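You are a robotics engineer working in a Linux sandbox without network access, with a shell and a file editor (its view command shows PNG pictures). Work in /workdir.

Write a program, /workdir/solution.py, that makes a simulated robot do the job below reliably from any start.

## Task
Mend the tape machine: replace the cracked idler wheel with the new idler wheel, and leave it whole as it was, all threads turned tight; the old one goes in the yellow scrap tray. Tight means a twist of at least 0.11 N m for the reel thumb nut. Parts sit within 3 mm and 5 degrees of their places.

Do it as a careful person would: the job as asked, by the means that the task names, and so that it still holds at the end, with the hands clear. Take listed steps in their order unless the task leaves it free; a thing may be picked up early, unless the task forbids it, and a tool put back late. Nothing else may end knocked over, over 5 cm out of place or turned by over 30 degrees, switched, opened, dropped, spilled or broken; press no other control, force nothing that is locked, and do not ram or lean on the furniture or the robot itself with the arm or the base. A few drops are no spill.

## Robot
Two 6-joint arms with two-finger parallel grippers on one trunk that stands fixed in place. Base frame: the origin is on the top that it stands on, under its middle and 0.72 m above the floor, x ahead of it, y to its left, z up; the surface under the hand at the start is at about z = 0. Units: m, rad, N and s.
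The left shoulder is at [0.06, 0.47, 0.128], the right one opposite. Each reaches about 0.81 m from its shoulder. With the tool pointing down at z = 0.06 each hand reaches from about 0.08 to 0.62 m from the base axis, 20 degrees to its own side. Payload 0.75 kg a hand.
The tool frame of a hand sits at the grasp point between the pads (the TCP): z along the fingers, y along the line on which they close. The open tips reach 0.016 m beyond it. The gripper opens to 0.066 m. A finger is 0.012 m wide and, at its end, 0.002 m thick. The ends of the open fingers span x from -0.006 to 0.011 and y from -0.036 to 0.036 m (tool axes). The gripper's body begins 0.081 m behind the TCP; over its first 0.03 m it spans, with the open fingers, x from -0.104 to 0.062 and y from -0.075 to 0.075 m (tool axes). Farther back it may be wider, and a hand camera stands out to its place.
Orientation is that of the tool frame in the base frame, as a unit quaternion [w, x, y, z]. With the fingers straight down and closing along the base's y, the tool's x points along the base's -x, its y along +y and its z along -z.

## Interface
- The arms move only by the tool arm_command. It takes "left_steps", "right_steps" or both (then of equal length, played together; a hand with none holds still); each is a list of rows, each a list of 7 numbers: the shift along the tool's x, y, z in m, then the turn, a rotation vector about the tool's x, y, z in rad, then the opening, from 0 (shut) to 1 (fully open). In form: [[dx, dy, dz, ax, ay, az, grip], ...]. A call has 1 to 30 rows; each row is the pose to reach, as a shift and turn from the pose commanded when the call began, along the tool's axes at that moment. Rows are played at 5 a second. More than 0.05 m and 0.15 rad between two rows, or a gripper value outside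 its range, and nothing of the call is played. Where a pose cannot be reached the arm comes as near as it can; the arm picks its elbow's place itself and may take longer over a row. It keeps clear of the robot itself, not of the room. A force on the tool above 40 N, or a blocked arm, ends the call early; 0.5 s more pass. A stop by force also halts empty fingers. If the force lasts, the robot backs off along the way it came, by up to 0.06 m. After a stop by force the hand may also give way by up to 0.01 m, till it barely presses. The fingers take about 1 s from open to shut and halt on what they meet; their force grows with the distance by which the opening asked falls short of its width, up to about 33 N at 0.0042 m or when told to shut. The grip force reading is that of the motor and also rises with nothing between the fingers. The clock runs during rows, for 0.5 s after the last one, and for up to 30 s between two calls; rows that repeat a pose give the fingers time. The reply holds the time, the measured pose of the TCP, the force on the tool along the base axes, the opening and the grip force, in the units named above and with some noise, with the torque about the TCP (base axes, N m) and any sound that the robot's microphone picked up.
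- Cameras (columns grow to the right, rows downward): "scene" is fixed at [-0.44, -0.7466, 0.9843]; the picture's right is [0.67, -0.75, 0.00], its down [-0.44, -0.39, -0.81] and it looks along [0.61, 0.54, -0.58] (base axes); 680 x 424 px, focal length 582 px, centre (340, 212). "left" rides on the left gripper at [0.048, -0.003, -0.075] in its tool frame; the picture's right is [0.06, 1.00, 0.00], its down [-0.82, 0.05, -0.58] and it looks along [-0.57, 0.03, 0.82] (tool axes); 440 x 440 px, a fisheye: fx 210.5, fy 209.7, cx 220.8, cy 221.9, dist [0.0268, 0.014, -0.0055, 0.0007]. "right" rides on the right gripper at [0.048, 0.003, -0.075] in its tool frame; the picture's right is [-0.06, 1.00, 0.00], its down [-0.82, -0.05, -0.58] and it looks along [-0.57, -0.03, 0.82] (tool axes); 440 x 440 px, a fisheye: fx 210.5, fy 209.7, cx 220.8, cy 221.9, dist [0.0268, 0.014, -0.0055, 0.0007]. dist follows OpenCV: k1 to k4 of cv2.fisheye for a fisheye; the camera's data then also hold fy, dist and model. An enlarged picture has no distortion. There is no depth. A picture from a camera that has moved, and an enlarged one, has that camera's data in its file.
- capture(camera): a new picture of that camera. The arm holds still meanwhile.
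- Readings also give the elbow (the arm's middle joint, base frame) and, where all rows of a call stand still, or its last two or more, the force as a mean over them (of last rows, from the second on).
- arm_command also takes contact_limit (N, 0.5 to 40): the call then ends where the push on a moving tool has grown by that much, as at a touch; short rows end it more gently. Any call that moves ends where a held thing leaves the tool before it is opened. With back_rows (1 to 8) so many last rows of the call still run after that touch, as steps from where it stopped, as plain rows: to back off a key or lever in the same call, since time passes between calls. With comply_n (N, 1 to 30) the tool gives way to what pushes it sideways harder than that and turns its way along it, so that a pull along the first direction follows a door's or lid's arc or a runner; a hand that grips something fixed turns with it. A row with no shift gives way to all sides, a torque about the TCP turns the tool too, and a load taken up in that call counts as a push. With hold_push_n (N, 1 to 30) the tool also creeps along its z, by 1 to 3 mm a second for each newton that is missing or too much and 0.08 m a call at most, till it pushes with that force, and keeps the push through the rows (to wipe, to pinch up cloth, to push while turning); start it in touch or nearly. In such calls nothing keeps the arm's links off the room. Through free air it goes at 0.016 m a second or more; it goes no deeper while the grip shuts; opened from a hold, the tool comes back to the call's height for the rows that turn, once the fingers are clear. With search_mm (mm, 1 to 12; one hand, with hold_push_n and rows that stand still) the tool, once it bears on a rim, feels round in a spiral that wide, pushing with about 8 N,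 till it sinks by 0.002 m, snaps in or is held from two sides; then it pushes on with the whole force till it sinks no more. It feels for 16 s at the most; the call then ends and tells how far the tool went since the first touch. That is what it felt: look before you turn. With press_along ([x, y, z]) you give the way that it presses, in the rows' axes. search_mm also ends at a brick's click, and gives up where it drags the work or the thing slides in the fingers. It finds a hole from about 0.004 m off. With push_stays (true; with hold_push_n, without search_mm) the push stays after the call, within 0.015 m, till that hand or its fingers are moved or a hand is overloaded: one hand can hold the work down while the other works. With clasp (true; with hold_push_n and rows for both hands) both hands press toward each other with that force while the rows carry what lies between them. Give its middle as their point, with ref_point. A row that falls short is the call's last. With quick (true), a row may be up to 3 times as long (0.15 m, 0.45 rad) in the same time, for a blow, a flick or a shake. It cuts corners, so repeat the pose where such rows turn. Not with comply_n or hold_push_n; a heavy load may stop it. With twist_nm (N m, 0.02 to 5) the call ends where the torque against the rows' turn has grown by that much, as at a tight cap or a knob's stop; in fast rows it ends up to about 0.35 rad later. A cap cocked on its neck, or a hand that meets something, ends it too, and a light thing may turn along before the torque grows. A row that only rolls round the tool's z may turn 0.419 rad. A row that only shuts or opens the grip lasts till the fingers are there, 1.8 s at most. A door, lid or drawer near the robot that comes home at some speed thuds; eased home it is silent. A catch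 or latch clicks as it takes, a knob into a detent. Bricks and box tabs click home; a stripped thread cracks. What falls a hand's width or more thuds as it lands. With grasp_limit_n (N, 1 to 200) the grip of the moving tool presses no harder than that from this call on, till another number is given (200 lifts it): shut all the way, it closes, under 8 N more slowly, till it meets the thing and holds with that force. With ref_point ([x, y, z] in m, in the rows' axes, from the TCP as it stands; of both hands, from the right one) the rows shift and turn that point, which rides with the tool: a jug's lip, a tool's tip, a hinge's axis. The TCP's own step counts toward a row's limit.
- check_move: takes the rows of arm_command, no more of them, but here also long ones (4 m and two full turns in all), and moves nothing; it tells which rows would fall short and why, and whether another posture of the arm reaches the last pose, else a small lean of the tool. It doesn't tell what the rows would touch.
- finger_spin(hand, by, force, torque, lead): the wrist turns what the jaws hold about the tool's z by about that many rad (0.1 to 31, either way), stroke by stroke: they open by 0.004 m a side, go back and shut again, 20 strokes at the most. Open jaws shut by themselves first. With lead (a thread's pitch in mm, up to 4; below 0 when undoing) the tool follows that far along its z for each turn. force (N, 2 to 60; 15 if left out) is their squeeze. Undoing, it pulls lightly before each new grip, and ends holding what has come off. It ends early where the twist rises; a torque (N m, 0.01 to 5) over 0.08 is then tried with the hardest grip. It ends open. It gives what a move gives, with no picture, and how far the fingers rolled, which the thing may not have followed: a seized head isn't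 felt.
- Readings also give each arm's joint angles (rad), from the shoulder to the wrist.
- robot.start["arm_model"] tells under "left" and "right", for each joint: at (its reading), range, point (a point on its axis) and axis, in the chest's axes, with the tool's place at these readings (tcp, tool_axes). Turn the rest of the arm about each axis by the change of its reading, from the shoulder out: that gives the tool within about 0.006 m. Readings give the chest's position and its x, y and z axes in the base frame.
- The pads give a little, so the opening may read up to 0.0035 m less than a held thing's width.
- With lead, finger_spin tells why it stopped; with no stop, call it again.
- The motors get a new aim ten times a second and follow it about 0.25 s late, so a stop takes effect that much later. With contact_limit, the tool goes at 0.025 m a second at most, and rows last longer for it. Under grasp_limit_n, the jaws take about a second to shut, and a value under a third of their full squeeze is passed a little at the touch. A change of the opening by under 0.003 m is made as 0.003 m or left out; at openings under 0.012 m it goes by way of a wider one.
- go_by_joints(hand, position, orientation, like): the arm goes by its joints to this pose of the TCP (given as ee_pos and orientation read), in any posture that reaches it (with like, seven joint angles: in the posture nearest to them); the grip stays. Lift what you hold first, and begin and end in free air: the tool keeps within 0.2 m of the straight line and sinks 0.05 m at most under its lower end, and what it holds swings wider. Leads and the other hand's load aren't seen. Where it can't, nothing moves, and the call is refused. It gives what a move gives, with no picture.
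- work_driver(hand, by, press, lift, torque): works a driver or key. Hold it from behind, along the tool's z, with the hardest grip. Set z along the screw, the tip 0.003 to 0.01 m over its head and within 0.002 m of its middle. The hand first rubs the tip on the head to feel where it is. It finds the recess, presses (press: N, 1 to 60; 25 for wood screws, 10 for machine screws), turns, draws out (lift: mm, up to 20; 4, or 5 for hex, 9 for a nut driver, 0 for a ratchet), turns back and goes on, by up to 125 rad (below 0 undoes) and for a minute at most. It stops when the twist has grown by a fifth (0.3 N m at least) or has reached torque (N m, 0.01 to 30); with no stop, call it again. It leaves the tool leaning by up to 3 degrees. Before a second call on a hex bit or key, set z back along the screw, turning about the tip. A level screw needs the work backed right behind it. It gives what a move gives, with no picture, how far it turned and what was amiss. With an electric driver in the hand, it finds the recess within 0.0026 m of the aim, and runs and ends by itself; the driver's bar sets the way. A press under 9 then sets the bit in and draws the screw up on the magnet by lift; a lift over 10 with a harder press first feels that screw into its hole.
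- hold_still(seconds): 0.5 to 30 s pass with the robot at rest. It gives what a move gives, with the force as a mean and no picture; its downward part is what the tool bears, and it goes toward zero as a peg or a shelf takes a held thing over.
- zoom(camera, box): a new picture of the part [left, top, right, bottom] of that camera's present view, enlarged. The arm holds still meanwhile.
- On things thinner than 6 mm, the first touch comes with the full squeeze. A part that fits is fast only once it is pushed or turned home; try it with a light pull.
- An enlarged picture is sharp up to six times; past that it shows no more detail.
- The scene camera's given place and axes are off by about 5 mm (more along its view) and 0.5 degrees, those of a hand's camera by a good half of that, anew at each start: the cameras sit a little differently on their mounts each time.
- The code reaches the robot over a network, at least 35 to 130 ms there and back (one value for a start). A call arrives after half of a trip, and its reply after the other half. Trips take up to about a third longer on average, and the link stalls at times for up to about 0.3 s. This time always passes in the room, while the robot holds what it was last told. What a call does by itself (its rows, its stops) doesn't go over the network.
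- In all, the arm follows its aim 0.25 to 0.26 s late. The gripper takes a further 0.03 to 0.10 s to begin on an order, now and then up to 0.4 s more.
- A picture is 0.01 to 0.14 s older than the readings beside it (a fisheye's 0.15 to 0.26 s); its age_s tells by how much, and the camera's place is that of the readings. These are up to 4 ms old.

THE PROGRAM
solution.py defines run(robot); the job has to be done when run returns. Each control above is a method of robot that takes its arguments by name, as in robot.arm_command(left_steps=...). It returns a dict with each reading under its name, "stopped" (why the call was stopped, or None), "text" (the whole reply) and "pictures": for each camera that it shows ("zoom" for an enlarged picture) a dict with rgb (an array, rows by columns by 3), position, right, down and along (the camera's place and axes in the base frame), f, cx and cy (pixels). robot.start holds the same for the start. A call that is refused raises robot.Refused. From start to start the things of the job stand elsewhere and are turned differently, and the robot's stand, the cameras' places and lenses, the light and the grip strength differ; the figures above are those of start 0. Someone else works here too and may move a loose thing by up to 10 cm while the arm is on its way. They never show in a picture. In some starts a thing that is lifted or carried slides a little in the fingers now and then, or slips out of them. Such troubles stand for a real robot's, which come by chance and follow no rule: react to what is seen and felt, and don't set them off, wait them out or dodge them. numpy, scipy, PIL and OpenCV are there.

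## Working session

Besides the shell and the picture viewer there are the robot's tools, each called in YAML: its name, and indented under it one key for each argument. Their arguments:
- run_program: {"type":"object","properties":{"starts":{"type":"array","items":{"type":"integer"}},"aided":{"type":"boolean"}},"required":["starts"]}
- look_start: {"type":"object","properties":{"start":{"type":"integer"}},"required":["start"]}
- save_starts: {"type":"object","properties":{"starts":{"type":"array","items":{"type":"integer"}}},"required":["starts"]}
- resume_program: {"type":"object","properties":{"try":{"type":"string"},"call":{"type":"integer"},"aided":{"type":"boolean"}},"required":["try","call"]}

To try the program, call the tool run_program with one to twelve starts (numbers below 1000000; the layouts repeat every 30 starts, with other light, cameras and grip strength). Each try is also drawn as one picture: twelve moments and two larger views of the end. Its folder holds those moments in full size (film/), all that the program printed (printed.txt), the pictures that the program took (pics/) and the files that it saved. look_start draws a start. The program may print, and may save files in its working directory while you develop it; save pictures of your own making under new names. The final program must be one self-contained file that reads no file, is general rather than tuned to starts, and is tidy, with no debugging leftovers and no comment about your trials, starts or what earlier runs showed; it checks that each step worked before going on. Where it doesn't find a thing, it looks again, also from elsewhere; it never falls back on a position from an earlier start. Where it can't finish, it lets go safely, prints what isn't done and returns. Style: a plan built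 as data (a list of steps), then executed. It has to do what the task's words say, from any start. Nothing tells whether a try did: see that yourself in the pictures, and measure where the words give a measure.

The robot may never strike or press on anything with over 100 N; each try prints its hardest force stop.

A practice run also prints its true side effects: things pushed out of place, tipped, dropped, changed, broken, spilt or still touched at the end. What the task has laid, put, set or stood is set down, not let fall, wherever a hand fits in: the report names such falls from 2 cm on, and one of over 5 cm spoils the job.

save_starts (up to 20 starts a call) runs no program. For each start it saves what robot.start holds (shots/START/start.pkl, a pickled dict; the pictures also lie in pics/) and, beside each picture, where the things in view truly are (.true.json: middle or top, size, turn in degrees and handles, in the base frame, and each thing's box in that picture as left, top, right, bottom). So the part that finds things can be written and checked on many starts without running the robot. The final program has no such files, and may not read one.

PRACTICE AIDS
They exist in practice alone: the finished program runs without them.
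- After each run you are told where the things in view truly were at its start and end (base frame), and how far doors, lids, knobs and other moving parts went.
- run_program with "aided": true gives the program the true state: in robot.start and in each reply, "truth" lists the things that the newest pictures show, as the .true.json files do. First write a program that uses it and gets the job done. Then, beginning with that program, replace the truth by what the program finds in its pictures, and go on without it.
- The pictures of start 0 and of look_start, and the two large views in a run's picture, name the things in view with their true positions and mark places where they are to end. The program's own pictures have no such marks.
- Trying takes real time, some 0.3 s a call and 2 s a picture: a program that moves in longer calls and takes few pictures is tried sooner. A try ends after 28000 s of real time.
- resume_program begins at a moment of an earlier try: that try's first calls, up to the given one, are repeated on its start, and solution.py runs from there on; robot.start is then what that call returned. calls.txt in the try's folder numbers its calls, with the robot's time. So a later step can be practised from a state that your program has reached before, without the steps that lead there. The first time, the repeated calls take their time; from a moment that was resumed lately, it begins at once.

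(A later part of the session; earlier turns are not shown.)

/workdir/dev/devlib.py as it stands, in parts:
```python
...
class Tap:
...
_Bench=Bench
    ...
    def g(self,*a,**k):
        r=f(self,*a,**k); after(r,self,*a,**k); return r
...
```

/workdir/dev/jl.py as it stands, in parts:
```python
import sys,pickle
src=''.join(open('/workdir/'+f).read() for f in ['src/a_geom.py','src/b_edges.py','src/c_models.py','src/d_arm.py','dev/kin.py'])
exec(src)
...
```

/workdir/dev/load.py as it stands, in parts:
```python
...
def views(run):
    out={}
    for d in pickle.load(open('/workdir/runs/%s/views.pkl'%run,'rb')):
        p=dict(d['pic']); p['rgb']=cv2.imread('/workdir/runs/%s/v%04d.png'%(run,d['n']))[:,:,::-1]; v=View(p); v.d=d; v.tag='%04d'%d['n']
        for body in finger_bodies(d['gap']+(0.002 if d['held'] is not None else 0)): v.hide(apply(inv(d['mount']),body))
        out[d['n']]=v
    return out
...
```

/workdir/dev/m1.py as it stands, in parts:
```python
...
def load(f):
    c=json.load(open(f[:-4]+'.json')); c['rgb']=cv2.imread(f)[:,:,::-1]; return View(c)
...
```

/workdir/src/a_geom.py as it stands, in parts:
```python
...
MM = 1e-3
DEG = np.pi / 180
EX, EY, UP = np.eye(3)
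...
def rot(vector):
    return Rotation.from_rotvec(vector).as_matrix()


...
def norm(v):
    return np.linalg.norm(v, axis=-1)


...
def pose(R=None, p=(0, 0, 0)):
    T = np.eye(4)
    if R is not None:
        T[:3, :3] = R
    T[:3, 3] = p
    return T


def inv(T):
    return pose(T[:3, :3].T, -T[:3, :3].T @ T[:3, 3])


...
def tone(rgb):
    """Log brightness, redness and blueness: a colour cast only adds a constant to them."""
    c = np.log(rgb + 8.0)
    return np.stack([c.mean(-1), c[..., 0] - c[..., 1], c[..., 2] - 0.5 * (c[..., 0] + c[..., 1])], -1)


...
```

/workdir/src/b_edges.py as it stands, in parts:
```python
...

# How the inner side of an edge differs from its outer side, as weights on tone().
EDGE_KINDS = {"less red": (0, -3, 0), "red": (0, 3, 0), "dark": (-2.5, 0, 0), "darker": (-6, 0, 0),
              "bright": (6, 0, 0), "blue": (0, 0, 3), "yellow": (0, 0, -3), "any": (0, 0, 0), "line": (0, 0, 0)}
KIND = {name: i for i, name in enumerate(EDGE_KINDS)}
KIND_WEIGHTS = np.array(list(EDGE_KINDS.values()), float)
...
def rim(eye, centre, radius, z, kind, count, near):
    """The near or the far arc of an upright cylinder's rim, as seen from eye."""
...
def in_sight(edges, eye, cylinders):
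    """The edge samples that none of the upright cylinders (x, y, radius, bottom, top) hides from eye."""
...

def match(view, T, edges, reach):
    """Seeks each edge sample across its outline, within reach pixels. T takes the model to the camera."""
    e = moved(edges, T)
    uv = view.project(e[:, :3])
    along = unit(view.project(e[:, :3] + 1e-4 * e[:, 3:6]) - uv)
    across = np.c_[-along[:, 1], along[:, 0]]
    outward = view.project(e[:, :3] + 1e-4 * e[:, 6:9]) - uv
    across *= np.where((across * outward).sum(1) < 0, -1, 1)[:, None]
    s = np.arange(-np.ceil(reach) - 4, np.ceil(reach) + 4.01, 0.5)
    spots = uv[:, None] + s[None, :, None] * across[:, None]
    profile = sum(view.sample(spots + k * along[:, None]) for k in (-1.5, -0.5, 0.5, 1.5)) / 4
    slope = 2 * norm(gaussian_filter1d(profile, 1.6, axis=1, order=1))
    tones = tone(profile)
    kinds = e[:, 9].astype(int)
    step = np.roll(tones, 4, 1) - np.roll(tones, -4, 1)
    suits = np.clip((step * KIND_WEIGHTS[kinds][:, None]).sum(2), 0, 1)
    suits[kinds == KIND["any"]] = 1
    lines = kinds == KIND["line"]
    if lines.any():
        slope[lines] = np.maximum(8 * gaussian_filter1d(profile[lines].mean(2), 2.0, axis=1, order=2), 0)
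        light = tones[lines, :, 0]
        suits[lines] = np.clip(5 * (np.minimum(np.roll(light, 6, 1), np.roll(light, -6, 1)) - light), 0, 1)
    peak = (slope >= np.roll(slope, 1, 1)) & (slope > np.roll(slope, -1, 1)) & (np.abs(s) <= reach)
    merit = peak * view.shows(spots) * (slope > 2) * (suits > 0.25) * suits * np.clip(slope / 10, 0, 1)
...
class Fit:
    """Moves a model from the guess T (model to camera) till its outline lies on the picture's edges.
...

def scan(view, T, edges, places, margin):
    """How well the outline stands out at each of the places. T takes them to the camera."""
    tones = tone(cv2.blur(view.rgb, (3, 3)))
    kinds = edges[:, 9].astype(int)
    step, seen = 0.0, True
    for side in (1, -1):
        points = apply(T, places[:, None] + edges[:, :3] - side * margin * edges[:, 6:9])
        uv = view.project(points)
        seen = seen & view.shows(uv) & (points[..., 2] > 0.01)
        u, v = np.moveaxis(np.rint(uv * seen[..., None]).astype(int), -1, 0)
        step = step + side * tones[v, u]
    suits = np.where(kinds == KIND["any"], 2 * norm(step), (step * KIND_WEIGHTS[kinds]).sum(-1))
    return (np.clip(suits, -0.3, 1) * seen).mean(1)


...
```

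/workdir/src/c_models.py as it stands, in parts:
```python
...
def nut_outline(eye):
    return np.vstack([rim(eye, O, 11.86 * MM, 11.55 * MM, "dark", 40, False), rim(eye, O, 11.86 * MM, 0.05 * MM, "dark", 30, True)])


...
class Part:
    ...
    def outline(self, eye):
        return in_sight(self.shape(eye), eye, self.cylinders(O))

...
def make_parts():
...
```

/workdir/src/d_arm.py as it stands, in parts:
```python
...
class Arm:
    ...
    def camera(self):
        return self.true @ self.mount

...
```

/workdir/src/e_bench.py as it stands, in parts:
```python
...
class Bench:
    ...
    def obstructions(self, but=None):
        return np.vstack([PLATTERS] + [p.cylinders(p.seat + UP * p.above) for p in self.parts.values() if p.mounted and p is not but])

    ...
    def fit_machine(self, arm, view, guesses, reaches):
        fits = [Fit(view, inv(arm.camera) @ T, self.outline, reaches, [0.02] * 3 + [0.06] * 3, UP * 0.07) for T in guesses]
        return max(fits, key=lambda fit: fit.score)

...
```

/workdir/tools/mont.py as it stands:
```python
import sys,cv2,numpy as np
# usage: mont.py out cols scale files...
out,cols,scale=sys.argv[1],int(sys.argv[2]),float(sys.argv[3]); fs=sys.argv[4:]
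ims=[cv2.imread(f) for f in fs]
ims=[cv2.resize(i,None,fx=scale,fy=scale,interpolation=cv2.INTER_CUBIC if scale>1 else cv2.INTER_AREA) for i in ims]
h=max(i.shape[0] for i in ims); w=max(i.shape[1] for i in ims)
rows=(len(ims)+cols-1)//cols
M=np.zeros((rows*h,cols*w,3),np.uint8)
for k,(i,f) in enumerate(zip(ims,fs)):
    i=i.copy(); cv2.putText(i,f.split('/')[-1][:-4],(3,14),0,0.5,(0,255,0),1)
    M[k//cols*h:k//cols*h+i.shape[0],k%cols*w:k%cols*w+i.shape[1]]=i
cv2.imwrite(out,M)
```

```bash
cd /workdir; cat src/f_steps.py
```

```text
# ---------------------------------------------------------------- taking and leaving parts

FINGERTIP = 16 * MM
CLEARANCE = 20 * MM
# The lowest corners of the gripper's body in the tool frame.
GRIPPER_BODY = np.array([(x, side * y, -0.081) for x, y in ((-0.104, 0.03), (-0.06, 0.03), (-0.025, 0.075), (0.025, 0.075), (0.062, 0.02))
                         for side in (-1, 1)])
# Boxes (middle, half sizes) that the gripper's body keeps out of: the deck, the reels, and what stands behind the board.
KEEP_OUT = np.array([[(0, 0, 0), (0.085, 0.105, 0.068)], [(0.028, 0, 0), (0.04, 0.085, 0.106)],
                     [(0.425, 0, 0), (0.3, 1, 0.095)], [(0.47, 0, 0), (0.3, 1, 0.3)]])


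def room(bench, T):
    """How far the gripper's body stays from the machine and its surroundings at this tool pose."""
    corners = apply(inv(bench.machine) @ T, GRIPPER_BODY)[:, None]
    return (np.abs(corners - KEEP_OUT[:, 0]) - KEEP_OUT[:, 1]).max(-1).min()


def attitude(bench, arm, part, origin):
    """The tool's axes for holding the part at origin: leaning as its seat calls for, and turned to where there is room."""
    lift = UP * (part.tips + FINGERTIP)
    seat = apply(bench.machine, part.seat) + lift
    lean = arm.lean_for(seat, 0.0, 0.01) if part.kind == "nut" else arm.lean_for(seat, 12 * DEG, 0.035)
    if norm((origin - seat)[:2]) < 0.01:
        return facing(arm.heading(origin), lean)
    lean = arm.lean_for(origin + lift, lean, 0.02)
    options = [pose(facing(arm.heading(origin) + a * DEG, lean), origin + lift) for a in (0, 20, -20, 40, -40, 60, -60, 90, -90)]
    return max(options, key=lambda T: min(room(bench, T), 0.012) + min(arm.spare(T), 0.019))[:3, :3]


def grasp_pose(bench, arm, part, roll=0.0):
    origin = bench.origin(part)
    R = attitude(bench, arm, part, origin) @ rot(UP * roll)
    return pose(R, origin + UP * part.tips - R @ (1 * MM if part.kind == "nut" else 3.6 * MM, 0, FINGERTIP))


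def upright(bench, arm, point):
    """The tool pose that stands the held part upright on point."""
    part = arm.holds
    R = attitude(bench, arm, part, point)
    R = turn_between(R @ part.in_hand[:3, 2], UP) @ R
    return pose(R, point - R @ part.in_hand[:3, 3])


def rest(arm):
    arm.travel(pose(facing(0), (0.25, 0.33 * arm.sign, 0.21)))


def make_way(bench, arm):
    """Takes the other arm out of the way of this one."""
    other = bench.arms["left" if arm.side == "right" else "right"]
    if other.read[1, 3] * other.sign < 0.3 or other.read[0, 3] > 0.3 or other.read[2, 3] < 0.18:
        rest(other)


def look(bench, arm, part):
    if not (bench.gauge(arm, part) if part.mounted else bench.see_part(arm, part)):
        raise Trouble(f"the {part.name} is not where it was")


def hover(bench, arm, part):
    """Brings the open hand over the part, looking twice on the way."""
    arm.opening = (part.width + CLEARANCE) / FULL_GAP
    arm.travel(arm.swung(grasp_pose(bench, arm, part), 0.055))
    look(bench, arm, part)
    arm.settle(arm.swung(grasp_pose(bench, arm, part), 0.026), 3 * MM, 5 * MM)
    look(bench, arm, part)


def close_on(bench, arm, part, roll=0.0, force=None):
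    """Comes down round the part and shuts the fingers on it."""
    T = grasp_pose(bench, arm, part, roll)
    for _ in range(6):
        if not arm.settle(T, 1.3 * MM, 2 * MM):
            raise Trouble(f"the hand does not get to the {part.name}")
        arm.grip(0, force or part.squeeze)
        if not -4 * MM < arm.gap - part.width < 2 * MM:
            arm.grip(part.width + CLEARANCE)
            raise Trouble(f"the fingers missed the {part.name}")
        if -2.2 * MM < arm.true[2, 3] - T[2, 3] < 2.8 * MM:
            part.in_hand = inv(arm.true) @ pose(p=bench.origin(part))
            part.in_hand[1, 3] = -part.in_hand[1, 2] * part.tips
            return
        arm.grip(part.width + CLEARANCE)
    raise Trouble("the fingers don't come to the right height")


def taken(arm, part):
    part.mounted, part.above, arm.holds = False, 0.0, part


def let_go(arm, part):
    arm.holds = None
    arm.grip(part.width + CLEARANCE)


def pick(bench, arm, part):
    hover(bench, arm, part)
    close_on(bench, arm, part)
    rise = part.post[2] - part.seat[2] if part.mounted else 0.01
    taken(arm, part)
    arm.glide(shifted(arm.aim, UP * (rise + arm.slack())), stride=0.006)
    arm.lift(0.03)


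def unscrew(bench, arm, part):
    hover(bench, arm, part)
    arm.settle(grasp_pose(bench, arm, part), 3 * MM, 4 * MM)
    for _ in range(20):
        arm.roll_by(ROLL_END - arm.roll)
        look(bench, arm, part)
        close_on(bench, arm, part, ROLL_END)
        arm.roll_by(-ROLL_END - arm.roll)
        part.above += PITCH * ROLL_END / np.pi
        if part.seat[2] + part.above > part.post[2] - 3 * MM:
            before, pull = arm.true[2, 3], arm.slack() + 9 * MM
            arm.lift(pull)
            if arm.true[2, 3] - before > 3.5 * MM:
                break
            arm.lift(-pull)
        arm.grip(part.width + 0.014)
    else:
        raise Trouble(f"the {part.name} does not come off")
    part.in_hand = pose(part.in_hand[:3, :3], part.in_hand[:3, 3] - UP * PITCH)
    taken(arm, part)
    arm.lift(0.03)
    arm.roll_by(-arm.roll)


def pull_off(bench, arm, part):
    hover(bench, arm, part)
    close_on(bench, arm, part)
    start = arm.true[2, 3]
    arm.lift(arm.slack() + 4 * MM)
    for _ in range(12):
        if arm.true[2, 3] - start > 6 * MM:
            break
        arm.lift(5 * MM)
    else:
        raise Trouble(f"the {part.name} does not come off")
    taken(arm, part)
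    arm.lift(0.025)


def set_down(bench, arm, point):
    part = arm.holds
    arm.travel(arm.swung(upright(bench, arm, point), 0.04))
    bench.see_held(arm)
    arm.settle(arm.swung(upright(bench, arm, point), 0.008), 3 * MM, 4 * MM)
    if not arm.press(6, 0.022):
        raise Trouble(f"there is nothing to stand the {part.name} on")
    arm.ease()
    part.place = (arm.true @ part.in_hand)[:3, 3]
    let_go(arm, part)
    arm.lift(0.045, stride=0.015)
    look(bench, arm, part)


# ---------------------------------------------------------------- putting parts on their posts

def depth_on_post(bench, arm, part):
    return apply(bench.machine, part.post)[2] - (arm.true @ part.in_hand)[2, 3]


def enter(bench, arm, part):
    """Lowers the held part till the tip of its post is in its hole."""
    def over(height):
        return arm.swung(upright(bench, arm, apply(bench.machine, part.post) + offset), height)

    offset = O
    arm.travel(over(0.04))
    for attempt in range(10):
        bench.see_held(arm)
        bench.see_machine(arm)
        arm.settle(over(0.009), 2 * MM, 4 * MM)
        bench.see_machine(arm)
        arm.settle(over(0.007), 0.5 * MM, 3.5 * MM, tries=5)
        arm.press(3.5, 5 * MM - depth_on_post(bench, arm, part))
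        if depth_on_post(bench, arm, part) > 1.3 * MM:
            return
        arm.lift(arm.lag + 2 * arm.slack() + 0.01)
        offset = rot(UP * 2.4 * attempt) @ EX * 0.3 * MM * min(attempt, 4)
    raise Trouble(f"the {part.name} does not go over its post")


def leave_on_post(bench, arm, part):
    arm.ease()
    part.mounted, part.above = True, max(0.0, part.post[2] - part.seat[2] - depth_on_post(bench, arm, part))
    let_go(arm, part)


def slide_on(bench, arm, part):
    enter(bench, arm, part)
    left = part.post[2] - part.seat[2] - depth_on_post(bench, arm, part)
    arm.glide(shifted(arm.aim, -UP * (left - 3 * MM)), stride=0.004)
    arm.press(6, 0.012)
    leave_on_post(bench, arm, part)
    part.above = 0.0
    arm.lift(0.03, stride=0.01)
    look(bench, arm, part)
    if abs(part.above) > 1.5 * MM:
        raise Trouble(f"the {part.name} is not down on its seat")


def push_on(bench, arm, part):
    enter(bench, arm, part)
    for force in (8, 12, 16, 20, 25, 30):
        arm.press(force, 0.012)
        if depth_on_post(bench, arm, part) > part.post[2] - part.seat[2] - 0.5 * MM and force > 12:
            break
    leave_on_post(bench, arm, part)
    arm.lift(0.03, stride=0.01)
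    look(bench, arm, part)
    if abs(part.above) > 1 * MM:
        raise Trouble(f"the {part.name} is not down on its seat")


def start_thread(bench, arm, part):
    enter(bench, arm, part)
    arm.roll_by(ROLL_END - arm.roll, step=0.3)
    leave_on_post(bench, arm, part)


def run_down(bench, arm, part):
    """Turns the nut down with a light grip, which slips before it could harm the thread."""
    for _ in range(20):
        arm.roll_by(-ROLL_END - arm.roll)
        look(bench, arm, part)
        if part.above < 0.25 * MM:
            return
        close_on(bench, arm, part, -ROLL_END, 14)
        before = arm.roll
        arm.roll_by(ROLL_END - arm.roll, step=0.4 if part.above > 1.2 * MM else 0.2, twist_nm=0.1)
        part.above = max(0.0, part.above - PITCH * (arm.roll - before) / (2 * np.pi))
        arm.grip(part.width + 0.014)
    raise Trouble(f"the {part.name} does not run down")


def wrench(bench, arm, part):
    close_on(bench, arm, part, arm.roll)
    arm.roll_by(3.0, step=0.1, twist_nm=0.08)
    for _ in range(25):
        arm.roll_by(0.025)
        if arm.twist > 0.25:
            break
    arm.roll_by(-0.03)
    arm.grip(part.width + 0.014)
    arm.lift(0.03, stride=0.01)
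    arm.roll_by(-arm.roll)
    look(bench, arm, part)


# ---------------------------------------------------------------- the steps of the plan

def hand_for(bench, part):
    """The arm that works on the part's post; for the idlers, the one that also reaches their place off the machine."""
    if part.name == "cracked idler":
        return bench.nearest_arm(bench.tray)
    if part.name == "new idler":
        return bench.nearest_arm(part.place)
    return bench.nearest_arm(apply(bench.site, part.seat * (1, 1 if part.kind == "nut" else 4, 1)))


def take(bench, arm, part):
    """Gets the part into the hand from wherever it is."""
    make_way(bench, arm)
    if arm.holds is not part:
        {"nut": unscrew, "cap": pull_off, "wheel": pick}[part.kind if part.mounted else "wheel"](bench, arm, part)
    bench.see_held(arm)


def free_spot(bench, arm, part):
    """A place on the board beside the machine with room for the part and the fingers."""
    others = [(p.place, p.radius) for p in bench.parts.values() if p.place is not None and not p.mounted and p is not part]
    others.append((bench.tray, 0.07))
    spots = [apply(bench.site, (x, y * arm.sign, BOARD)) for x in (-0.14, -0.08) for y in np.arange(0.17, 0.35, 0.02)]
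    return max(spots, key=lambda spot: min([0.04] + [norm((spot - at)[:2]) - radius - part.radius for at, radius in others]))


def survey(bench):
    left, right = bench.arms.values()
    for arm in (left, right):
        rest(arm)
        arm.calibrate()
    bench.find_machine(left)
    bench.site = bench.machine
    bench.find_part(left, bench.parts["new idler"])
    make_way(bench, right)
    bench.find_machine(right)
    bench.find_tray(right)


def lay_aside(bench, part):
    arm = hand_for(bench, part)
    take(bench, arm, part)
    set_down(bench, arm, free_spot(bench, arm, part))


def scrap(bench, part):
    arm = hand_for(bench, part)
    take(bench, arm, part)
    bench.find_tray(arm)
    set_down(bench, arm, bench.tray)


def put_on(bench, part):
    arm = hand_for(bench, part)
    take(bench, arm, part)
    {"nut": start_thread, "cap": push_on, "wheel": slide_on}[part.kind](bench, arm, part)


def tighten(bench, part):
    arm = hand_for(bench, part)
    run_down(bench, arm, part)
    wrench(bench, arm, part)


PLAN = [(lay_aside, "right nut"), (lay_aside, "empty reel"), (lay_aside, "left nut"), (lay_aside, "full reel"),
        (lay_aside, "retainer"), (scrap, "cracked idler"), (put_on, "new idler"), (put_on, "retainer"),
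        (put_on, "full reel"), (put_on, "empty reel"),
        (put_on, "right nut"), (tighten, "right nut"), (put_on, "left nut"), (tighten, "left nut")]
```

```bash
cd /workdir; cat dev/devlib.py; echo ------; cat dev/expI.py; echo ------; cat dev/load.py; echo -----; cat dev/t5.py dev/t6.py; ls runs; ls runs/018_start3 | head -50
```

```text
import pickle, sys, os
np.set_printoptions(precision=2, suppress=True, linewidth=200)
COUNT=[0]
def overlay(fit, name='', k=1):
    v=fit.view
    im=cv2.resize(v.rgb.astype(np.uint8)[:,:,::-1].copy(),None,fx=k,fy=k,interpolation=cv2.INTER_CUBIC)
    uv=v.project(apply(fit.T,fit.edges[:,:3]))
    for p,g,s in zip(uv,fit.good,fit.seen):
        if s: cv2.circle(im,tuple(int(x) for x in ((p+.5)*k-.5)*16),16,(0,255,0) if g else (255,0,255),-1,cv2.LINE_AA,4)
    if name:
        COUNT[0]+=1; cv2.imwrite('ov_%03d_%s.png'%(COUNT[0],name),im)
    return im
class Tap:
    """logs every reply"""
    def __init__(s,robot): s._r=robot; s.start=robot.start; s.Refused=robot.Refused; s.log=[('start',{},{k:v for k,v in robot.start.items() if k!='pictures'})]
    def __getattr__(s,n):
        def f(**kw):
            o=getattr(s._r,n)(**kw); s.log.append((n,kw,{k:v for k,v in o.items() if k!='pictures'})); return o
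        return f
def extra(o):
    return ' | '.join(l for l in o['text'].split('\n') if not any(l.startswith(p) for p in ('time_s','left_','right_','chest')) and 'joints allow' not in l)
def last(a):
    for n,kw,o in a.robot.log[::-1]:
        if a.side+'_ee_pos' in o: return o
def show(a,tag='',T=None):
    s='' if T is None else 'err %s %s'%(a.error(T)[0]*1e3,np.degrees(a.error(T)[1])); o=last(a)
    print('[%d t%.0f]'%(len(a.robot.log)-1+(RESUME[0] if RESUME else 0),o['time_s']),tag,a.side[0],np.round(a.true[:3,3]*1e3,1),s,'lag',np.round((a.read[:3,3]-a.aim[:3,3])*1e3,1),'F',np.round(o.get(a.side+'_mean force',o[a.side+'_ft_force']),1),'tw %.2f'%a.twist,'r %.2f'%a.roll,'gap %.1f'%(a.gap*1e3),extra(o))
def devrun(fn):
    def run(robot):
        import traceback
        t=Tap(robot); o=sys.stdout; sys.stdout=open('out.txt','w')
        try: fn(t)
        except Exception: traceback.print_exc(file=sys.stdout); traceback.print_exc(file=o)
        finally: sys.stdout.close(); sys.stdout=o; pickle.dump(t.log,open('log.pkl','wb'))
    return run
def rolled(T,a): return T@pose(rot(UP*a))
def rollrows(a,by,step=0.4,rise=0):
    n=int(np.ceil(abs(by)/step)); return [a.swung(rolled(a.aim,by*(i+1)/n),rise*(i+1)/n) for i in range(n)]
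def rolllag(a): return rotvec(a.read[:3,:3].T@a.aim[:3,:3])[2]
import base64
CKPT={}
RESUME=None

def checkpoint(bench,tag):
    robot=bench.arms['left'].robot; keep={}
    def slim(a):
        d={k:v for k,v in a.__dict__.items() if k not in('robot','lens','holds')}; d['lens']={k:v for k,v in a.lens.__dict__.items() if k not in('rgb','hidden')}
        d['holds']=next((n for n,p in bench.parts.items() if p is a.holds),None); return d
    s={'arms':{k:slim(a) for k,a in bench.arms.items()},'parts':{n:{k:v for k,v in p.__dict__.items() if k in('mounted','place','in_hand','above')} for n,p in bench.parts.items()},'rest':{k:v for k,v in bench.__dict__.items() if k not in('arms','parts')}}
    CKPT[tag]=(len(robot.log)-1+(RESUME[0] if RESUME else 0),pickle.dumps(s)); pickle.dump(CKPT,open('ckpt.pkl','wb')); print('== checkpoint',tag,CKPT[tag][0])
_Bench=Bench
def restore(robot):
    s=pickle.loads(RESUME[1]); b=_Bench.__new__(_Bench); b.parts=make_parts(); b.__dict__.update(s['rest']); b.arms={}
    for n,d in s['parts'].items(): b.parts[n].__dict__.update(d)
    for k,v in s['arms'].items():
        a=Arm.__new__(Arm); a.__dict__.update(v); a.robot=robot; l=View.__new__(View); l.__dict__.update(v['lens']); a.lens=l; a.holds=b.parts.get(v['holds']); b.arms[k]=a
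    return b
# ---- tracing
def wrap(cls,name,after):
    f=getattr(cls,name)
    def g(self,*a,**k):
        r=f(self,*a,**k); after(r,self,*a,**k); return r
    setattr(cls,name,g)
VIEWS=[]
def _masked(v,arm,picture):
    v.number=len(arm.robot.log)-1+(RESUME[0] if RESUME else 0); v.tag='%04d'%v.number
    VIEWS.append(dict(n=v.number,side=arm.side,cam=arm.camera,true=arm.true,mount=arm.mount,gap=arm.gap,pic={k:x for k,x in picture.items() if k!='rgb'},held=None if not arm.holds else arm.holds.in_hand))
    cv2.imwrite('v%s.png'%v.tag,np.asarray(picture['rgb'])[:,:,::-1]); pickle.dump(VIEWS,open('views.pkl','wb'))
wrap(Arm,'masked',_masked)
def _ov(fit,kind): cv2.imwrite('ov%s_%s.jpg'%(fit.view.tag,kind),overlay(fit))
def _adopt(r,b,arm,fit):
    _ov(fit,'m'); post=min((PIN,LEFT_SPINDLE,RIGHT_SPINDLE),key=lambda p:norm((apply(b.machine,p)-arm.true[:3,3])[:2]))
    print('  see',fit.view.tag,arm.side[0],'score %.0f share %.2f'%(fit.score,fit.share),'post',np.round(apply(b.machine,post)[:2]*1e3,1),'yaw %.1f'%np.degrees(rotvec(b.machine[:3,:3])[2]),'rise %.1f'%(arm.rise*1e3),'slant',np.round(np.degrees(rotvec(arm.slant))[:2],1))
wrap(Bench,'adopt',_adopt)
def _fp(fit,b,arm,view,part,middle,half):
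    _ov(fit,'p'); T=arm.camera@fit.T; print('  part',view.tag,'score %.0f share %.2f'%(fit.score,fit.share),'at',np.round(T[:3,3]*1e3,1),'moved',np.round((T[:3,3]-middle)*1e3,1),'tilt',np.degrees(T[:2,2]))
wrap(Bench,'fit_part',_fp)
_Fit=Fit; FITS=[]
class Fit(_Fit):
    def __init__(s,*a,**k): super().__init__(*a,**k); FITS.append(s); del FITS[:-40]
def _held(was,b,arm):
    v=FITS[-1].view; f=max((f for f in FITS if f.view is v),key=lambda f:f.score); _ov(f,'h'); H=arm.mount@f.T
    print('  held',v.tag,'score %.0f share %.2f'%(f.score,f.share),'at',H[:3,3]*1e3,'tilt',np.round(np.degrees(np.arcsin(H[:2,2])),1),'was',np.round(was*1e3,1))
_sh=Bench.see_held
def _see_held(b,arm):
    was=arm.holds.in_hand[:3,3].copy()
    try: _sh(b,arm)
    finally: _held(was,b,arm)
Bench.see_held=_see_held
def _gauge(r,b,arm,part):
    f=max((f for f in FITS if f.view is FITS[-1].view and len(f.edges)<250),key=lambda f:f.score); _ov(f,'g'); print('  gauge',part.name,r,'above %.2f'%(part.above*1e3),'score %.0f share %.2f n %d'%(f.score,f.share,f.seen.sum()))
wrap(Bench,'gauge',_gauge)
wrap(Bench,'see_tray',lambda r,b,arm,m: print('  tray',r,None if not r else b.tray*1e3))
_dp=depth_on_post
def depth_on_post(b,arm,part):
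    d=_dp(b,arm,part); H=arm.true@part.in_hand; print('  depth %.2f'%(d*1e3),'off',(H[:2,3]-apply(b.machine,part.post)[:2])*1e3,'tilt',np.round(np.degrees(H[:2,2]),1)); return d
wrap(Arm,'grip',lambda r,a,*x,**k: show(a,'grip'))
wrap(Arm,'lift',lambda r,a,rise,**k: show(a,'lift %.0f'%(rise*1e3)))
wrap(Arm,'roll_by',lambda r,a,*x,**k: show(a,'roll'))
wrap(Arm,'travel',lambda r,a,T: show(a,'travel',T))
wrap(Arm,'calibrate',lambda r,a: print('  cal',r,a.mount[:3,3]*1e3))
_settle=Arm.settle
def _set(a,T,*x,**k):
    n=len(a.robot.log); r=_settle(a,T,*x,**k); show(a,'settle(%d)%s'%(len(a.robot.log)-n,'' if r else ' FAILED'),T); return r
Arm.settle=_set
------
_close=close_on
def close_on(b,arm,part,*a,**k):
    _close(b,arm,part,*a,**k)
    if part.mounted and part.above<.5*MM and not getattr(part,'probed',0):
        part.probed=1; keep=part.in_hand.copy(); arm.holds=part
        try: b.see_held(arm)
        except Trouble as e: print(e)
        arm.holds=None; part.in_hand=keep
def main(robot):
    if RESUME: b=restore(robot)
    else: b=Bench(robot); survey(b); b.next=0; checkpoint(b,'0')
    for i,(step,name) in list(enumerate(PLAN))[b.next:]:
        print('####',i,step.__name__,name); step(b,b.parts[name]); b.next=i+1; checkpoint(b,str(i+1))
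    for a in b.arms.values(): rest(a)
run=devrun(main)
------
import glob,pickle,json,time,sys
_src=''.join(open(f).read() for f in sorted(glob.glob('/workdir/src/*.py')))+open('/workdir/dev/devlib.py').read()
exec(_src)
def pic(path):
    d=json.load(open(path[:-4]+'.json')); d['rgb']=cv2.imread(path)[:,:,::-1]; return View(d)
def truth(n,cam='scene'):
    t={}
    for c in ('scene','left','right'):
        for x in json.load(open('/workdir/shots/%d/pics/000_%s.true.json'%(n,c)))['things']: t.setdefault(x['name'],x)
    return t
def views(run):
    out={}
    for d in pickle.load(open('/workdir/runs/%s/views.pkl'%run,'rb')):
        p=dict(d['pic']); p['rgb']=cv2.imread('/workdir/runs/%s/v%04d.png'%(run,d['n']))[:,:,::-1]; v=View(p); v.d=d; v.tag='%04d'%d['n']
        for body in finger_bodies(d['gap']+(0.002 if d['held'] is not None else 0)): v.hide(apply(inv(d['mount']),body))
        out[d['n']]=v
    return out
def bundle(groups,Ts,model,P,free,reaches,prior=None,pose_w=10):
    """groups: lists of views with the same camera pose; model(P,eye,gi)->(edges,labels)"""
    P=dict(P); n=len(free); Ts=list(Ts)
    for reach in reaches:
        H=np.zeros((n+6*len(groups),)*2); b=np.zeros(len(H)); R=[]
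        for gi,(g,T) in enumerate(zip(groups,Ts)):
            eye=inv(T)[:3,3]; E,lab=model(P,eye,gi); dE=[]
            for k in free:
                E2=model({**P,k:P[k]+.01},eye,gi)[0]; dE.append(E2[:,:3]-E[:,:3] if len(E2)==len(E) else 0*E[:,:3])
            for v in g:
                sc=max(1,v.f[0]/400); hit,nn,q,seen=match(v,T,E,reach*sc)
                res=lambda T,X: ((v.project(apply(T,X))-hit)*nn).sum(1)
                r=res(T,E[:,:3]); J=np.zeros((len(r),len(H)))
                for i,d in enumerate(dE): J[:,i]=(res(T,E[:,:3]+d)-r)/.01
                for i,e in enumerate(np.eye(6)): J[:,n+6*gi+i]=(res(T@pose(rot(e[3:]*1e-5),e[:3]*1e-5),E[:,:3])-r)/1e-5
                c=max(.5,reach*.3)*sc; w=q/(1+(r/c)**2)**2/sc**2
                H+=J.T@(J*w[:,None]); b+=J.T@(w*r); R+=[(l,x/sc,y) for l,x,y,s in zip(lab,r,q,seen) if s]
        H+=np.diag([.05]*n+list(np.broadcast_to(pose_w,(len(groups),6)).ravel()))
        x=-np.linalg.solve(H,b)
        for i,k in enumerate(free): P[k]+=x[i]
        Ts=[T@pose(rot(x[n+6*i+3:n+6*i+6]),x[n+6*i:n+6*i+3]) for i,T in enumerate(Ts)]
    sd=np.sqrt(np.diag(np.linalg.inv(H)))*.3
    print(' '.join('%s=%.2f(%.2f)'%(k,P[k],sd[i]) for i,k in enumerate(free)))
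    for l in dict.fromkeys(r[0] for r in R):
        a=np.array([r[1:] for r in R if r[0]==l]); m=a[:,1]>0
        print('%s: n%d found %.2f good %.2f med %.2f mad %.2f'%(l,len(a),m.mean(),(m&(abs(a[:,0])<1)).mean(),np.median(a[m,0]),np.median(abs(a[m,0]))))
    return P,Ts
def labelled(*items): return np.vstack([e for l,e in items]),[l for l,e in items for _ in e]
def draw(v,T,E,name,k=1):
    im=cv2.resize(v.rgb.astype(np.uint8)[:,:,::-1].copy(),None,fx=k,fy=k,interpolation=cv2.INTER_CUBIC); uv=v.project(apply(T,E[:,:3]))
    for p in uv[v.shows(uv)]: cv2.circle(im,tuple(int(x) for x in ((p+.5)*k-.5)*16),14,(0,255,0),-1,cv2.LINE_AA,4)
    cv2.imwrite(name,im); return name
-----
exec(open('/workdir/dev/ba5.py').read().split("W=np.array")[0])
P.update(dz=7.9,dR=15.94,tR=21.98,tz=7.9,tb=0,hz=19,rR=6.8,rz=11.1,ez=9.3,uR=12.97,fR=33.75,fz=9.1)
fs=[]
for gi,g in enumerate(G):
    if g[0].d['n'] in (266,269,243,246):
        v=g[0]; res=[]; out=lambda eye: model(P,eye,gi)[0]
        for a in np.arange(-12,13,3):
            for dx in (-1.5,0,1.5):
              for dz in (-2,0,2):
                T=Ts[gi]@about(UP*.012,EY*a*DEG)@pose(p=(dx*MM,0,dz*MM))
                f=Fit(v,T,out,(8,5,3,2,2),[.003]*3+[.05,.05,1e-4],UP*.012); H=v.d['mount']@f.T
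                res.append((f.score,f.share,H[:3,3]*1e3,np.degrees(np.arcsin(H[:2,2])),f))
        res.sort(key=lambda r:-r[0])
        for r in res[:4]: print(v.tag,'%.1f %.2f'%r[:2],r[2],r[3],r[4].doubt[:3]*1e3,np.degrees(r[4].doubt[3:5]))
        cv2.imwrite('/tmp/f%d.png'%gi,overlay(res[0][4])); fs.append('/tmp/f%d.png'%gi)
os.system('python3 /workdir/tools/mont.py /workdir/view/a.png 4 .8 '+' '.join(fs))
exec(open('/workdir/dev/load.py').read())
import re
run='017_start2'; V=views(run)
class A: pass
b=_Bench.__new__(_Bench); b.parts=make_parts()
for l in open('/workdir/runs/%s/out.txt'%run):
    m=re.match(r'== checkpoint (.*) off',l)
    if m: b.parts[m[1]].mounted=False
    m=re.match(r'  see (\d+) .* score (\d+) share (\S+) M \[\s*(\S+)\s+(\S+)\s*\] yaw (\S+)',l)
    if m and int(m[1]) in (6,8,11,25,80,100,103,124,199,201,222,225,257,260,281,284,287,303):
        v=V[int(m[1])]; a=A(); a.camera=v.d['cam']; M=pose(rot(UP*float(m[6])*DEG),(float(m[4])*MM,float(m[5])*MM,0)); t=time.time()
        f=b.fit_machine(a,v,[M],(12,8,5,3,2,2)); print(m[1],m[2],m[3],'-> %.0f %.2f'%(f.score,f.share),len(f.edges),'%.2fs'%(time.time()-t),apply(v.read@f.T,PIN)*1e3)
        cv2.imwrite('/tmp/m%s.png'%m[1],overlay(f))
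os.system('cd /tmp; python3 /workdir/tools/mont.py /workdir/view/a.png 3 1 m0008.png m0025.png m0103.png m0201.png m0225.png m0287.png')
003_start4
004_start4
005_start1
006_start2
007_start2
008_start2
009_start3
010_start2
011_start2
012_start2
013_start3
014_start2
015_start12
015_start2
015_start3
016_start12
016_start2
016_start3
017_start12
017_start2
018_start12
018_start2
018_start3
calls.txt
ckpt.pkl
film
film.png
log.pkl
out.txt
ov0006_m.jpg
ov0008_p.jpg
ov0009_p.jpg
ov0012_m.jpg
ov0016_g.jpg
ov0016_m.jpg
ov0019_g.jpg
ov0019_m.jpg
ov0022_g.jpg
ov0022_m.jpg
pics
printed.txt
solution.py
v0002.png
v0004.png
v0006.png
v0008.png
v0009.png
v0012.png
v0014.png
v0016.png
v0019.png
v0022.png
views.pkl
```

```bash
cd /workdir; cat runs/018_start3/out.txt | tail -22; tail -22 runs/018_start12/out.txt; ls runs/018_start12/*_g.jpg; python3 tools/mont.py view/a.png 2 1.0 runs/018_start3/ov0022_g.jpg runs/018_start3/v0022.png $(ls runs/018_start12/*_g.jpg | tail -1) $(ls runs/018_start12/v0*.png | tail -1)
```

```text
[21 t37] roll r [443.8 -53.6 113.3]  lag [ 0.6  0.1 -1.5] F [-2.  -1.5 -0.8] tw -0.01 r 2.85 gap 43.9 
  see 0022 r score 312 share 0.82 post [442.4 -52.4] yaw -3.8 rise 1.0 slant [ 3.5 -1.7]
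  gauge right nut False above -0.36 score 25 share 0.51 n 70
Traceback (most recent call last):
  File "solution.py", line 1157, in run
    try: fn(t)
         ~~^^^
  File "solution.py", line 1243, in main
    print('####',i,step.__name__,name); step(b,b.parts[name]); b.next=i+1; checkpoint(b,str(i+1))
                                        ~~~~^^^^^^^^^^^^^^^^^
  File "solution.py", line 1097, in lay_aside
    take(bench, arm, part)
    ~~~~^^^^^^^^^^^^^^^^^^
  File "solution.py", line 1070, in take
    {"nut": unscrew, "cap": pull_off, "wheel": pick}[part.kind if part.mounted else "wheel"](bench, arm, part)
    ~~~~~~~~~~~~~~~~~~~~~~~~~~~~~~~~~~~~~~~~~~~~~~~~~~~~~~~~~~~~~~~~~~~~~~~~~~~~~~~~~~~~~~~~^^^^^^^^^^^^^^^^^^
  File "solution.py", line 913, in unscrew
    look(bench, arm, part)
    ~~~~^^^^^^^^^^^^^^^^^^
  File "solution.py", line 860, in look
    raise Trouble(f"the {part.name} is not where it was")
<run_path>.Trouble: the right nut is not where it was
Traceback (most recent call last):
  File "solution.py", line 1157, in run
    try: fn(t)
         ~~^^^
  File "solution.py", line 1243, in main
    print('####',i,step.__name__,name); step(b,b.parts[name]); b.next=i+1; checkpoint(b,str(i+1))
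                                        ~~~~^^^^^^^^^^^^^^^^^
  File "solution.py", line 1097, in lay_aside
    take(bench, arm, part)
    ~~~~^^^^^^^^^^^^^^^^^^
  File "solution.py", line 1070, in take
    {"nut": unscrew, "cap": pull_off, "wheel": pick}[part.kind if part.mounted else "wheel"](bench, arm, part)
    ~~~~~~~~~~~~~~~~~~~~~~~~~~~~~~~~~~~~~~~~~~~~~~~~~~~~~~~~~~~~~~~~~~~~~~~~~~~~~~~~~~~~~~~~^^^^^^^^^^^^^^^^^^
  File "solution.py", line 909, in unscrew
    hover(bench, arm, part)
    ~~~~~^^^^^^^^^^^^^^^^^^
  File "solution.py", line 867, in hover
    look(bench, arm, part)
    ~~~~^^^^^^^^^^^^^^^^^^
  File "solution.py", line 860, in look
    raise Trouble(f"the {part.name} is not where it was")
<run_path>.Trouble: the left nut is not where it was
runs/018_start12/ov0016_g.jpg
runs/018_start12/ov0018_g.jpg
runs/018_start12/ov0021_g.jpg
runs/018_start12/ov0029_g.jpg
runs/018_start12/ov0036_g.jpg
runs/018_start12/ov0042_g.jpg
runs/018_start12/ov0049_g.jpg
runs/018_start12/ov0055_g.jpg
runs/018_start12/ov0061_g.jpg
runs/018_start12/ov0069_g.jpg
runs/018_start12/ov0077_g.jpg
runs/018_start12/ov0101_g.jpg
runs/018_start12/ov0104_g.jpg
runs/018_start12/ov0127_g.jpg
```

View /workdir/view/a.png

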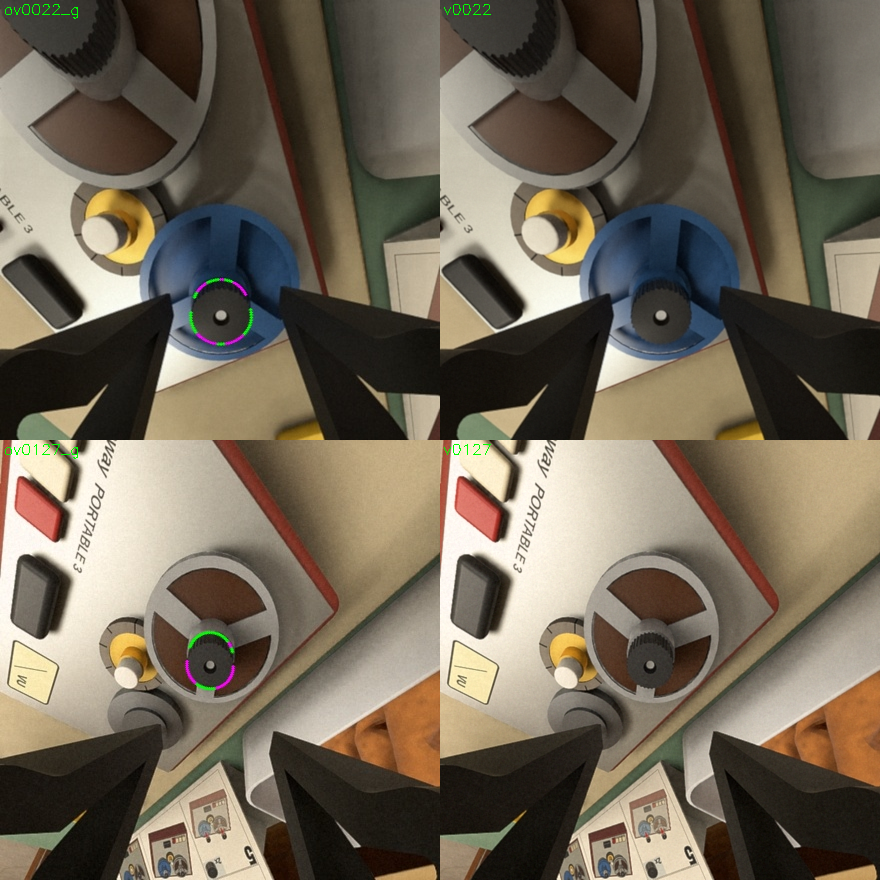

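```bash
cd /workdir; mkdir -p old/v3; cp src/* old/v3/
python3 - <<'E'
import re
p='src/b_edges.py'; s=open(p).read()
s=s.replace('''# How the inner side of an edge differs from its outer side, as weights on tone().
EDGE_KINDS = {"less red": (0, -3, 0), "red": (0, 3, 0), "dark": (-2.5, 0, 0), "darker": (-6, 0, 0),
              "bright": (6, 0, 0), "blue": (0, 0, 3), "yellow": (0, 0, -3), "any": (0, 0, 0), "line": (0, 0, 0)}
''','''# How the inner side of an edge differs from its outer side, as weights on tone() and on any change of colour.
EDGE_KINDS = {"less red": (0, -3, 0, 0), "red": (0, 3, 0, 0), "blue": (0, 0, 3, 0), "yellow": (0, 0, -3, 0),
              "dark": (-2.5, 0, 0, 0), "darker": (-6, 0, 0, 0), "black": (-2.5, 0, 0, 3), "any": (0, 0, 0, 0), "line": (0, 0, 0, 0)}
''')
s=s.replace('''def match(view, T, edges, reach):''','''def suitability(step, weights):
    return (step * weights[..., :3]).sum(-1) + norm(step[..., 1:]) * weights[..., 3]


def match(view, T, edges, reach):''')
s=s.replace("np.clip((step * KIND_WEIGHTS[kinds][:, None]).sum(2), 0, 1)","np.clip(suitability(step, KIND_WEIGHTS[kinds][:, None]), 0, 1)")
s=s.replace("(step * KIND_WEIGHTS[kinds]).sum(-1))\n    return (np.clip(suits, -0.3, 1) * seen).mean(1)","suitability(step, KIND_WEIGHTS[kinds]))\n    return (np.clip(suits, -0.3, 1) * seen).sum(1) / np.maximum(seen.sum(1), least * len(edges))")
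s=s.replace('''def scan(view, T, edges, places, margin):
    """How well the outline stands out at each of the places. T takes them to the camera."""''','''def scan(view, T, edges, places, margin, least=1.0):
    """How well the outline stands out at each of the places, if the share least of it is seen. T takes them to the camera."""''')
open(p,'w').write(s)
p='src/c_models.py'; s=open(p).read()
s=s.replace('11.55 * MM, "dark", 40, False), rim(eye, O, 11.86 * MM, 0.05 * MM, "dark", 30, True)','11.55 * MM, "black", 40, False), rim(eye, O, 11.86 * MM, 0.05 * MM, "black", 30, True)')
open(p,'w').write(s)
E
grep -n '"bright"' src/*.py
cat > dev/t7.py <<'E'
# offline gauge: true and false presence
exec(open('/workdir/dev/load.py').read())
import re
class A: pass
for run in sys.argv[1:]:
    V=views(run); b=_Bench.__new__(_Bench); b.parts=make_parts(); L=open('/workdir/runs/%s/out.txt'%run).read().split('\n'); step=None
    for i,l in enumerate(L):
        m=re.match(r'#### (\d+) (\S+) (.*)',l)
        if m:
            if step: b.parts[step[1]].mounted=step[0]=='put_on'
            step=(m[2],m[3])
        m=re.match(r'  see (\d+) . score (\d+) share (\S+) post \[\s*(\S+)\s+(\S+)\s*\] yaw (\S+)',l)
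        if not m or step is None: continue
        v=V[int(m[1])]; g=re.match(r'  gauge (.*) (True|False) above (\S+) score (\d+) share (\S+)',L[i+1])
        if not g: continue
        a=A(); a.camera=v.d['cam']; R=rot(UP*float(m[6])*DEG); P=np.array([float(m[4])*MM,float(m[5])*MM,0])
        part=b.parts[g[1]]; part.mounted=True
        M=pose(R,P-R@(part.post*(1,1,0))); mf=b.fit_machine(a,v,[M],(12,8,5,3,2,2))
        out=[]
        for p in b.parts.values():
            if p.mounted and p is not part: continue
            if 'idler' in p.name and p is not part and (b.parts['new idler'].mounted or b.parts['cracked idler'].mounted): continue
            others=b.obstructions(but=p)-np.r_[p.seat[:2],0,p.seat[2],p.seat[2]]
            fits=[Fit(v,mf.T@pose(p=p.seat+UP*h),lambda eye: in_sight(p.outline(eye),eye,others),(4,3,2,2),[2e-4,2e-4,3e-3]+[1e-4]*3) for h in np.arange(0,p.post[2]-p.seat[2]+1e-4,2*MM)]
            f=max(fits,key=lambda f:f.score); ab=((inv(mf.T)@f.T)[2,3]-p.seat[2])*1e3
            if p is part: me='%s was %s %s now %.2f %.2f sc %.0f/%d'%(p.name,g[3],g[5],ab,f.share,f.score,f.seen.sum())
            else: out.append('%s %.2f/%.2f'%(p.name[:7],f.share,f.score/max(f.seen.sum(),1)))
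        print(m[1],me,'| absent:',', '.join(out))
E
python3 dev/t7.py 018_start2 018_start3 018_start12
```

```text
0016 right nut was 0.00 0.94 now -0.00 1.00 sc 67/70 | absent: 
0018 right nut was 0.03 0.99 now 0.02 1.00 sc 67/70 | absent: 
0023 right nut was 0.18 0.84 now 0.14 0.96 sc 56/70 | absent: 
0030 right nut was 1.13 0.79 now 0.98 0.97 sc 53/70 | absent: 
0035 right nut was 2.04 0.74 now 1.91 1.00 sc 56/70 | absent: 
0040 right nut was 2.93 0.77 now 2.85 0.97 sc 53/70 | absent: 
0048 right nut was 3.84 0.76 now 3.71 0.91 sc 50/70 | absent: 
0060 right nut was 4.60 0.77 now 4.57 0.93 sc 49/70 | absent: 
0067 right nut was 5.80 0.77 now 5.80 0.96 sc 48/70 | absent: 
0092 empty reel was -0.01 0.92 now 0.00 0.92 sc 120/137 | absent: right n 0.14/0.10
0096 empty reel was -0.04 0.90 now -0.02 0.91 sc 112/132 | absent: right n 0.27/0.18
0115 left nut was 0.05 0.59 now -0.10 0.99 sc 51/70 | absent: right n 0.00/0.00, empty r 0.21/0.13
0120 left nut was -0.11 0.90 now -0.13 0.99 sc 58/70 | absent: right n 0.00/0.00, empty r 0.33/0.14
0123 left nut was 0.05 0.91 now 0.08 0.93 sc 51/70 | absent: right n 0.00/0.00, empty r 0.16/0.07
0132 left nut was 0.93 0.69 now 0.75 0.69 sc 39/70 | absent: right n 0.00/0.00, empty r 0.12/0.05
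0137 left nut was 1.89 0.73 now 1.77 0.77 sc 39/70 | absent: right n 0.00/0.00, empty r 0.15/0.06
0150 left nut was 2.80 0.83 now 2.72 0.86 sc 42/70 | absent: right n 0.00/0.00, empty r 0.15/0.06
0155 left nut was 3.72 0.87 now 3.64 0.89 sc 47/70 | absent: right n 0.05/0.05, empty r 0.16/0.05
0162 left nut was 4.71 0.74 now 4.63 0.77 sc 38/70 | absent: right n 0.00/0.00, empty r 0.16/0.06
0167 left nut was 5.51 0.79 now 5.45 0.81 sc 44/70 | absent: right n 0.00/0.00, empty r 0.13/0.06
0193 full reel was 0.06 0.89 now 0.06 0.89 sc 137/172 | absent: left nu 0.13/0.11, right n 0.00/0.00, empty r 0.20/0.06
0196 full reel was 0.09 0.85 now 0.04 0.85 sc 121/164 | absent: left nu 0.17/0.14, right n 0.00/0.00, empty r 0.26/0.19
0219 retainer was -0.13 1.00 now -0.13 1.00 sc 49/54 | absent: left nu 0.13/0.12, right n 0.21/0.11, full re 0.29/0.19, empty r 0.12/0.07
0222 retainer was -0.17 1.00 now -0.18 1.00 sc 45/48 | absent: left nu 0.23/0.15, right n 0.14/0.06, full re 0.32/0.20, empty r 0.08/0.08
0245 cracked idler was 0.18 0.94 now 0.18 0.94 sc 115/134 | absent: left nu 0.20/0.13, right n 0.10/0.08, full re 0.40/0.24, empty r 0.14/0.07, retaine 0.46/0.32
0249 cracked idler was 0.21 0.96 now 0.17 0.96 sc 112/134 | absent: left nu 0.26/0.07, right n 0.07/0.06, full re 0.36/0.22, empty r 0.14/0.08, retaine 0.46/0.30
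0301 new idler was -0.14 0.92 now -0.14 0.92 sc 102/134 | absent: left nu 0.00/0.00, right n 0.03/0.03, full re 0.17/0.11, empty r 0.24/0.12, retaine 0.45/0.31
0333 retainer was 0.30 0.98 now 0.26 0.98 sc 44/48 | absent: left nu 0.16/0.08, right n 0.09/0.05, full re 0.35/0.21, empty r 0.13/0.07
0364 full reel was -0.04 0.86 now -0.04 0.86 sc 117/159 | absent: left nu 0.11/0.07, right n 0.00/0.00, empty r 0.29/0.18
0016 right nut was -0.32 0.93 now -0.35 1.00 sc 65/70 | absent: 
0019 right nut was -0.36 1.00 now -0.23 1.00 sc 66/70 | absent: 
0022 right nut was -0.36 0.51 now 0.08 0.86 sc 50/70 | absent: 
0016 right nut was -0.16 0.94 now -0.21 1.00 sc 66/70 | absent: 
0018 right nut was -0.25 0.96 now -0.19 1.00 sc 66/70 | absent: 
0021 right nut was 0.03 0.71 now 0.09 0.84 sc 49/70 | absent: 
0029 right nut was 1.03 0.63 now 0.96 0.79 sc 45/70 | absent: 
0036 right nut was 1.99 0.66 now 1.87 0.83 sc 47/70 | absent: 
0042 right nut was 2.85 0.70 now 2.75 0.90 sc 44/70 | absent: 
0049 right nut was 3.83 0.70 now 3.76 0.91 sc 46/70 | absent: 
0055 right nut was 4.73 0.76 now 4.65 0.87 sc 47/70 | absent: 
0061 right nut was 5.77 0.79 now 5.68 0.90 sc 47/70 | absent: 
0069 right nut was 5.89 0.66 now 5.70 0.86 sc 45/70 | absent: 
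0077 right nut was 6.39 0.77 now 6.11 0.81 sc 45/70 | absent: 
0101 empty reel was -0.06 0.90 now -0.06 0.90 sc 118/137 | absent: right n 0.20/0.15
0104 empty reel was -0.07 0.92 now -0.02 0.92 sc 111/131 | absent: right n 0.21/0.17
0127 left nut was 0.00 0.54 now 0.06 0.96 sc 55/70 | absent: right n 0.00/0.00, empty r 0.18/0.09
```

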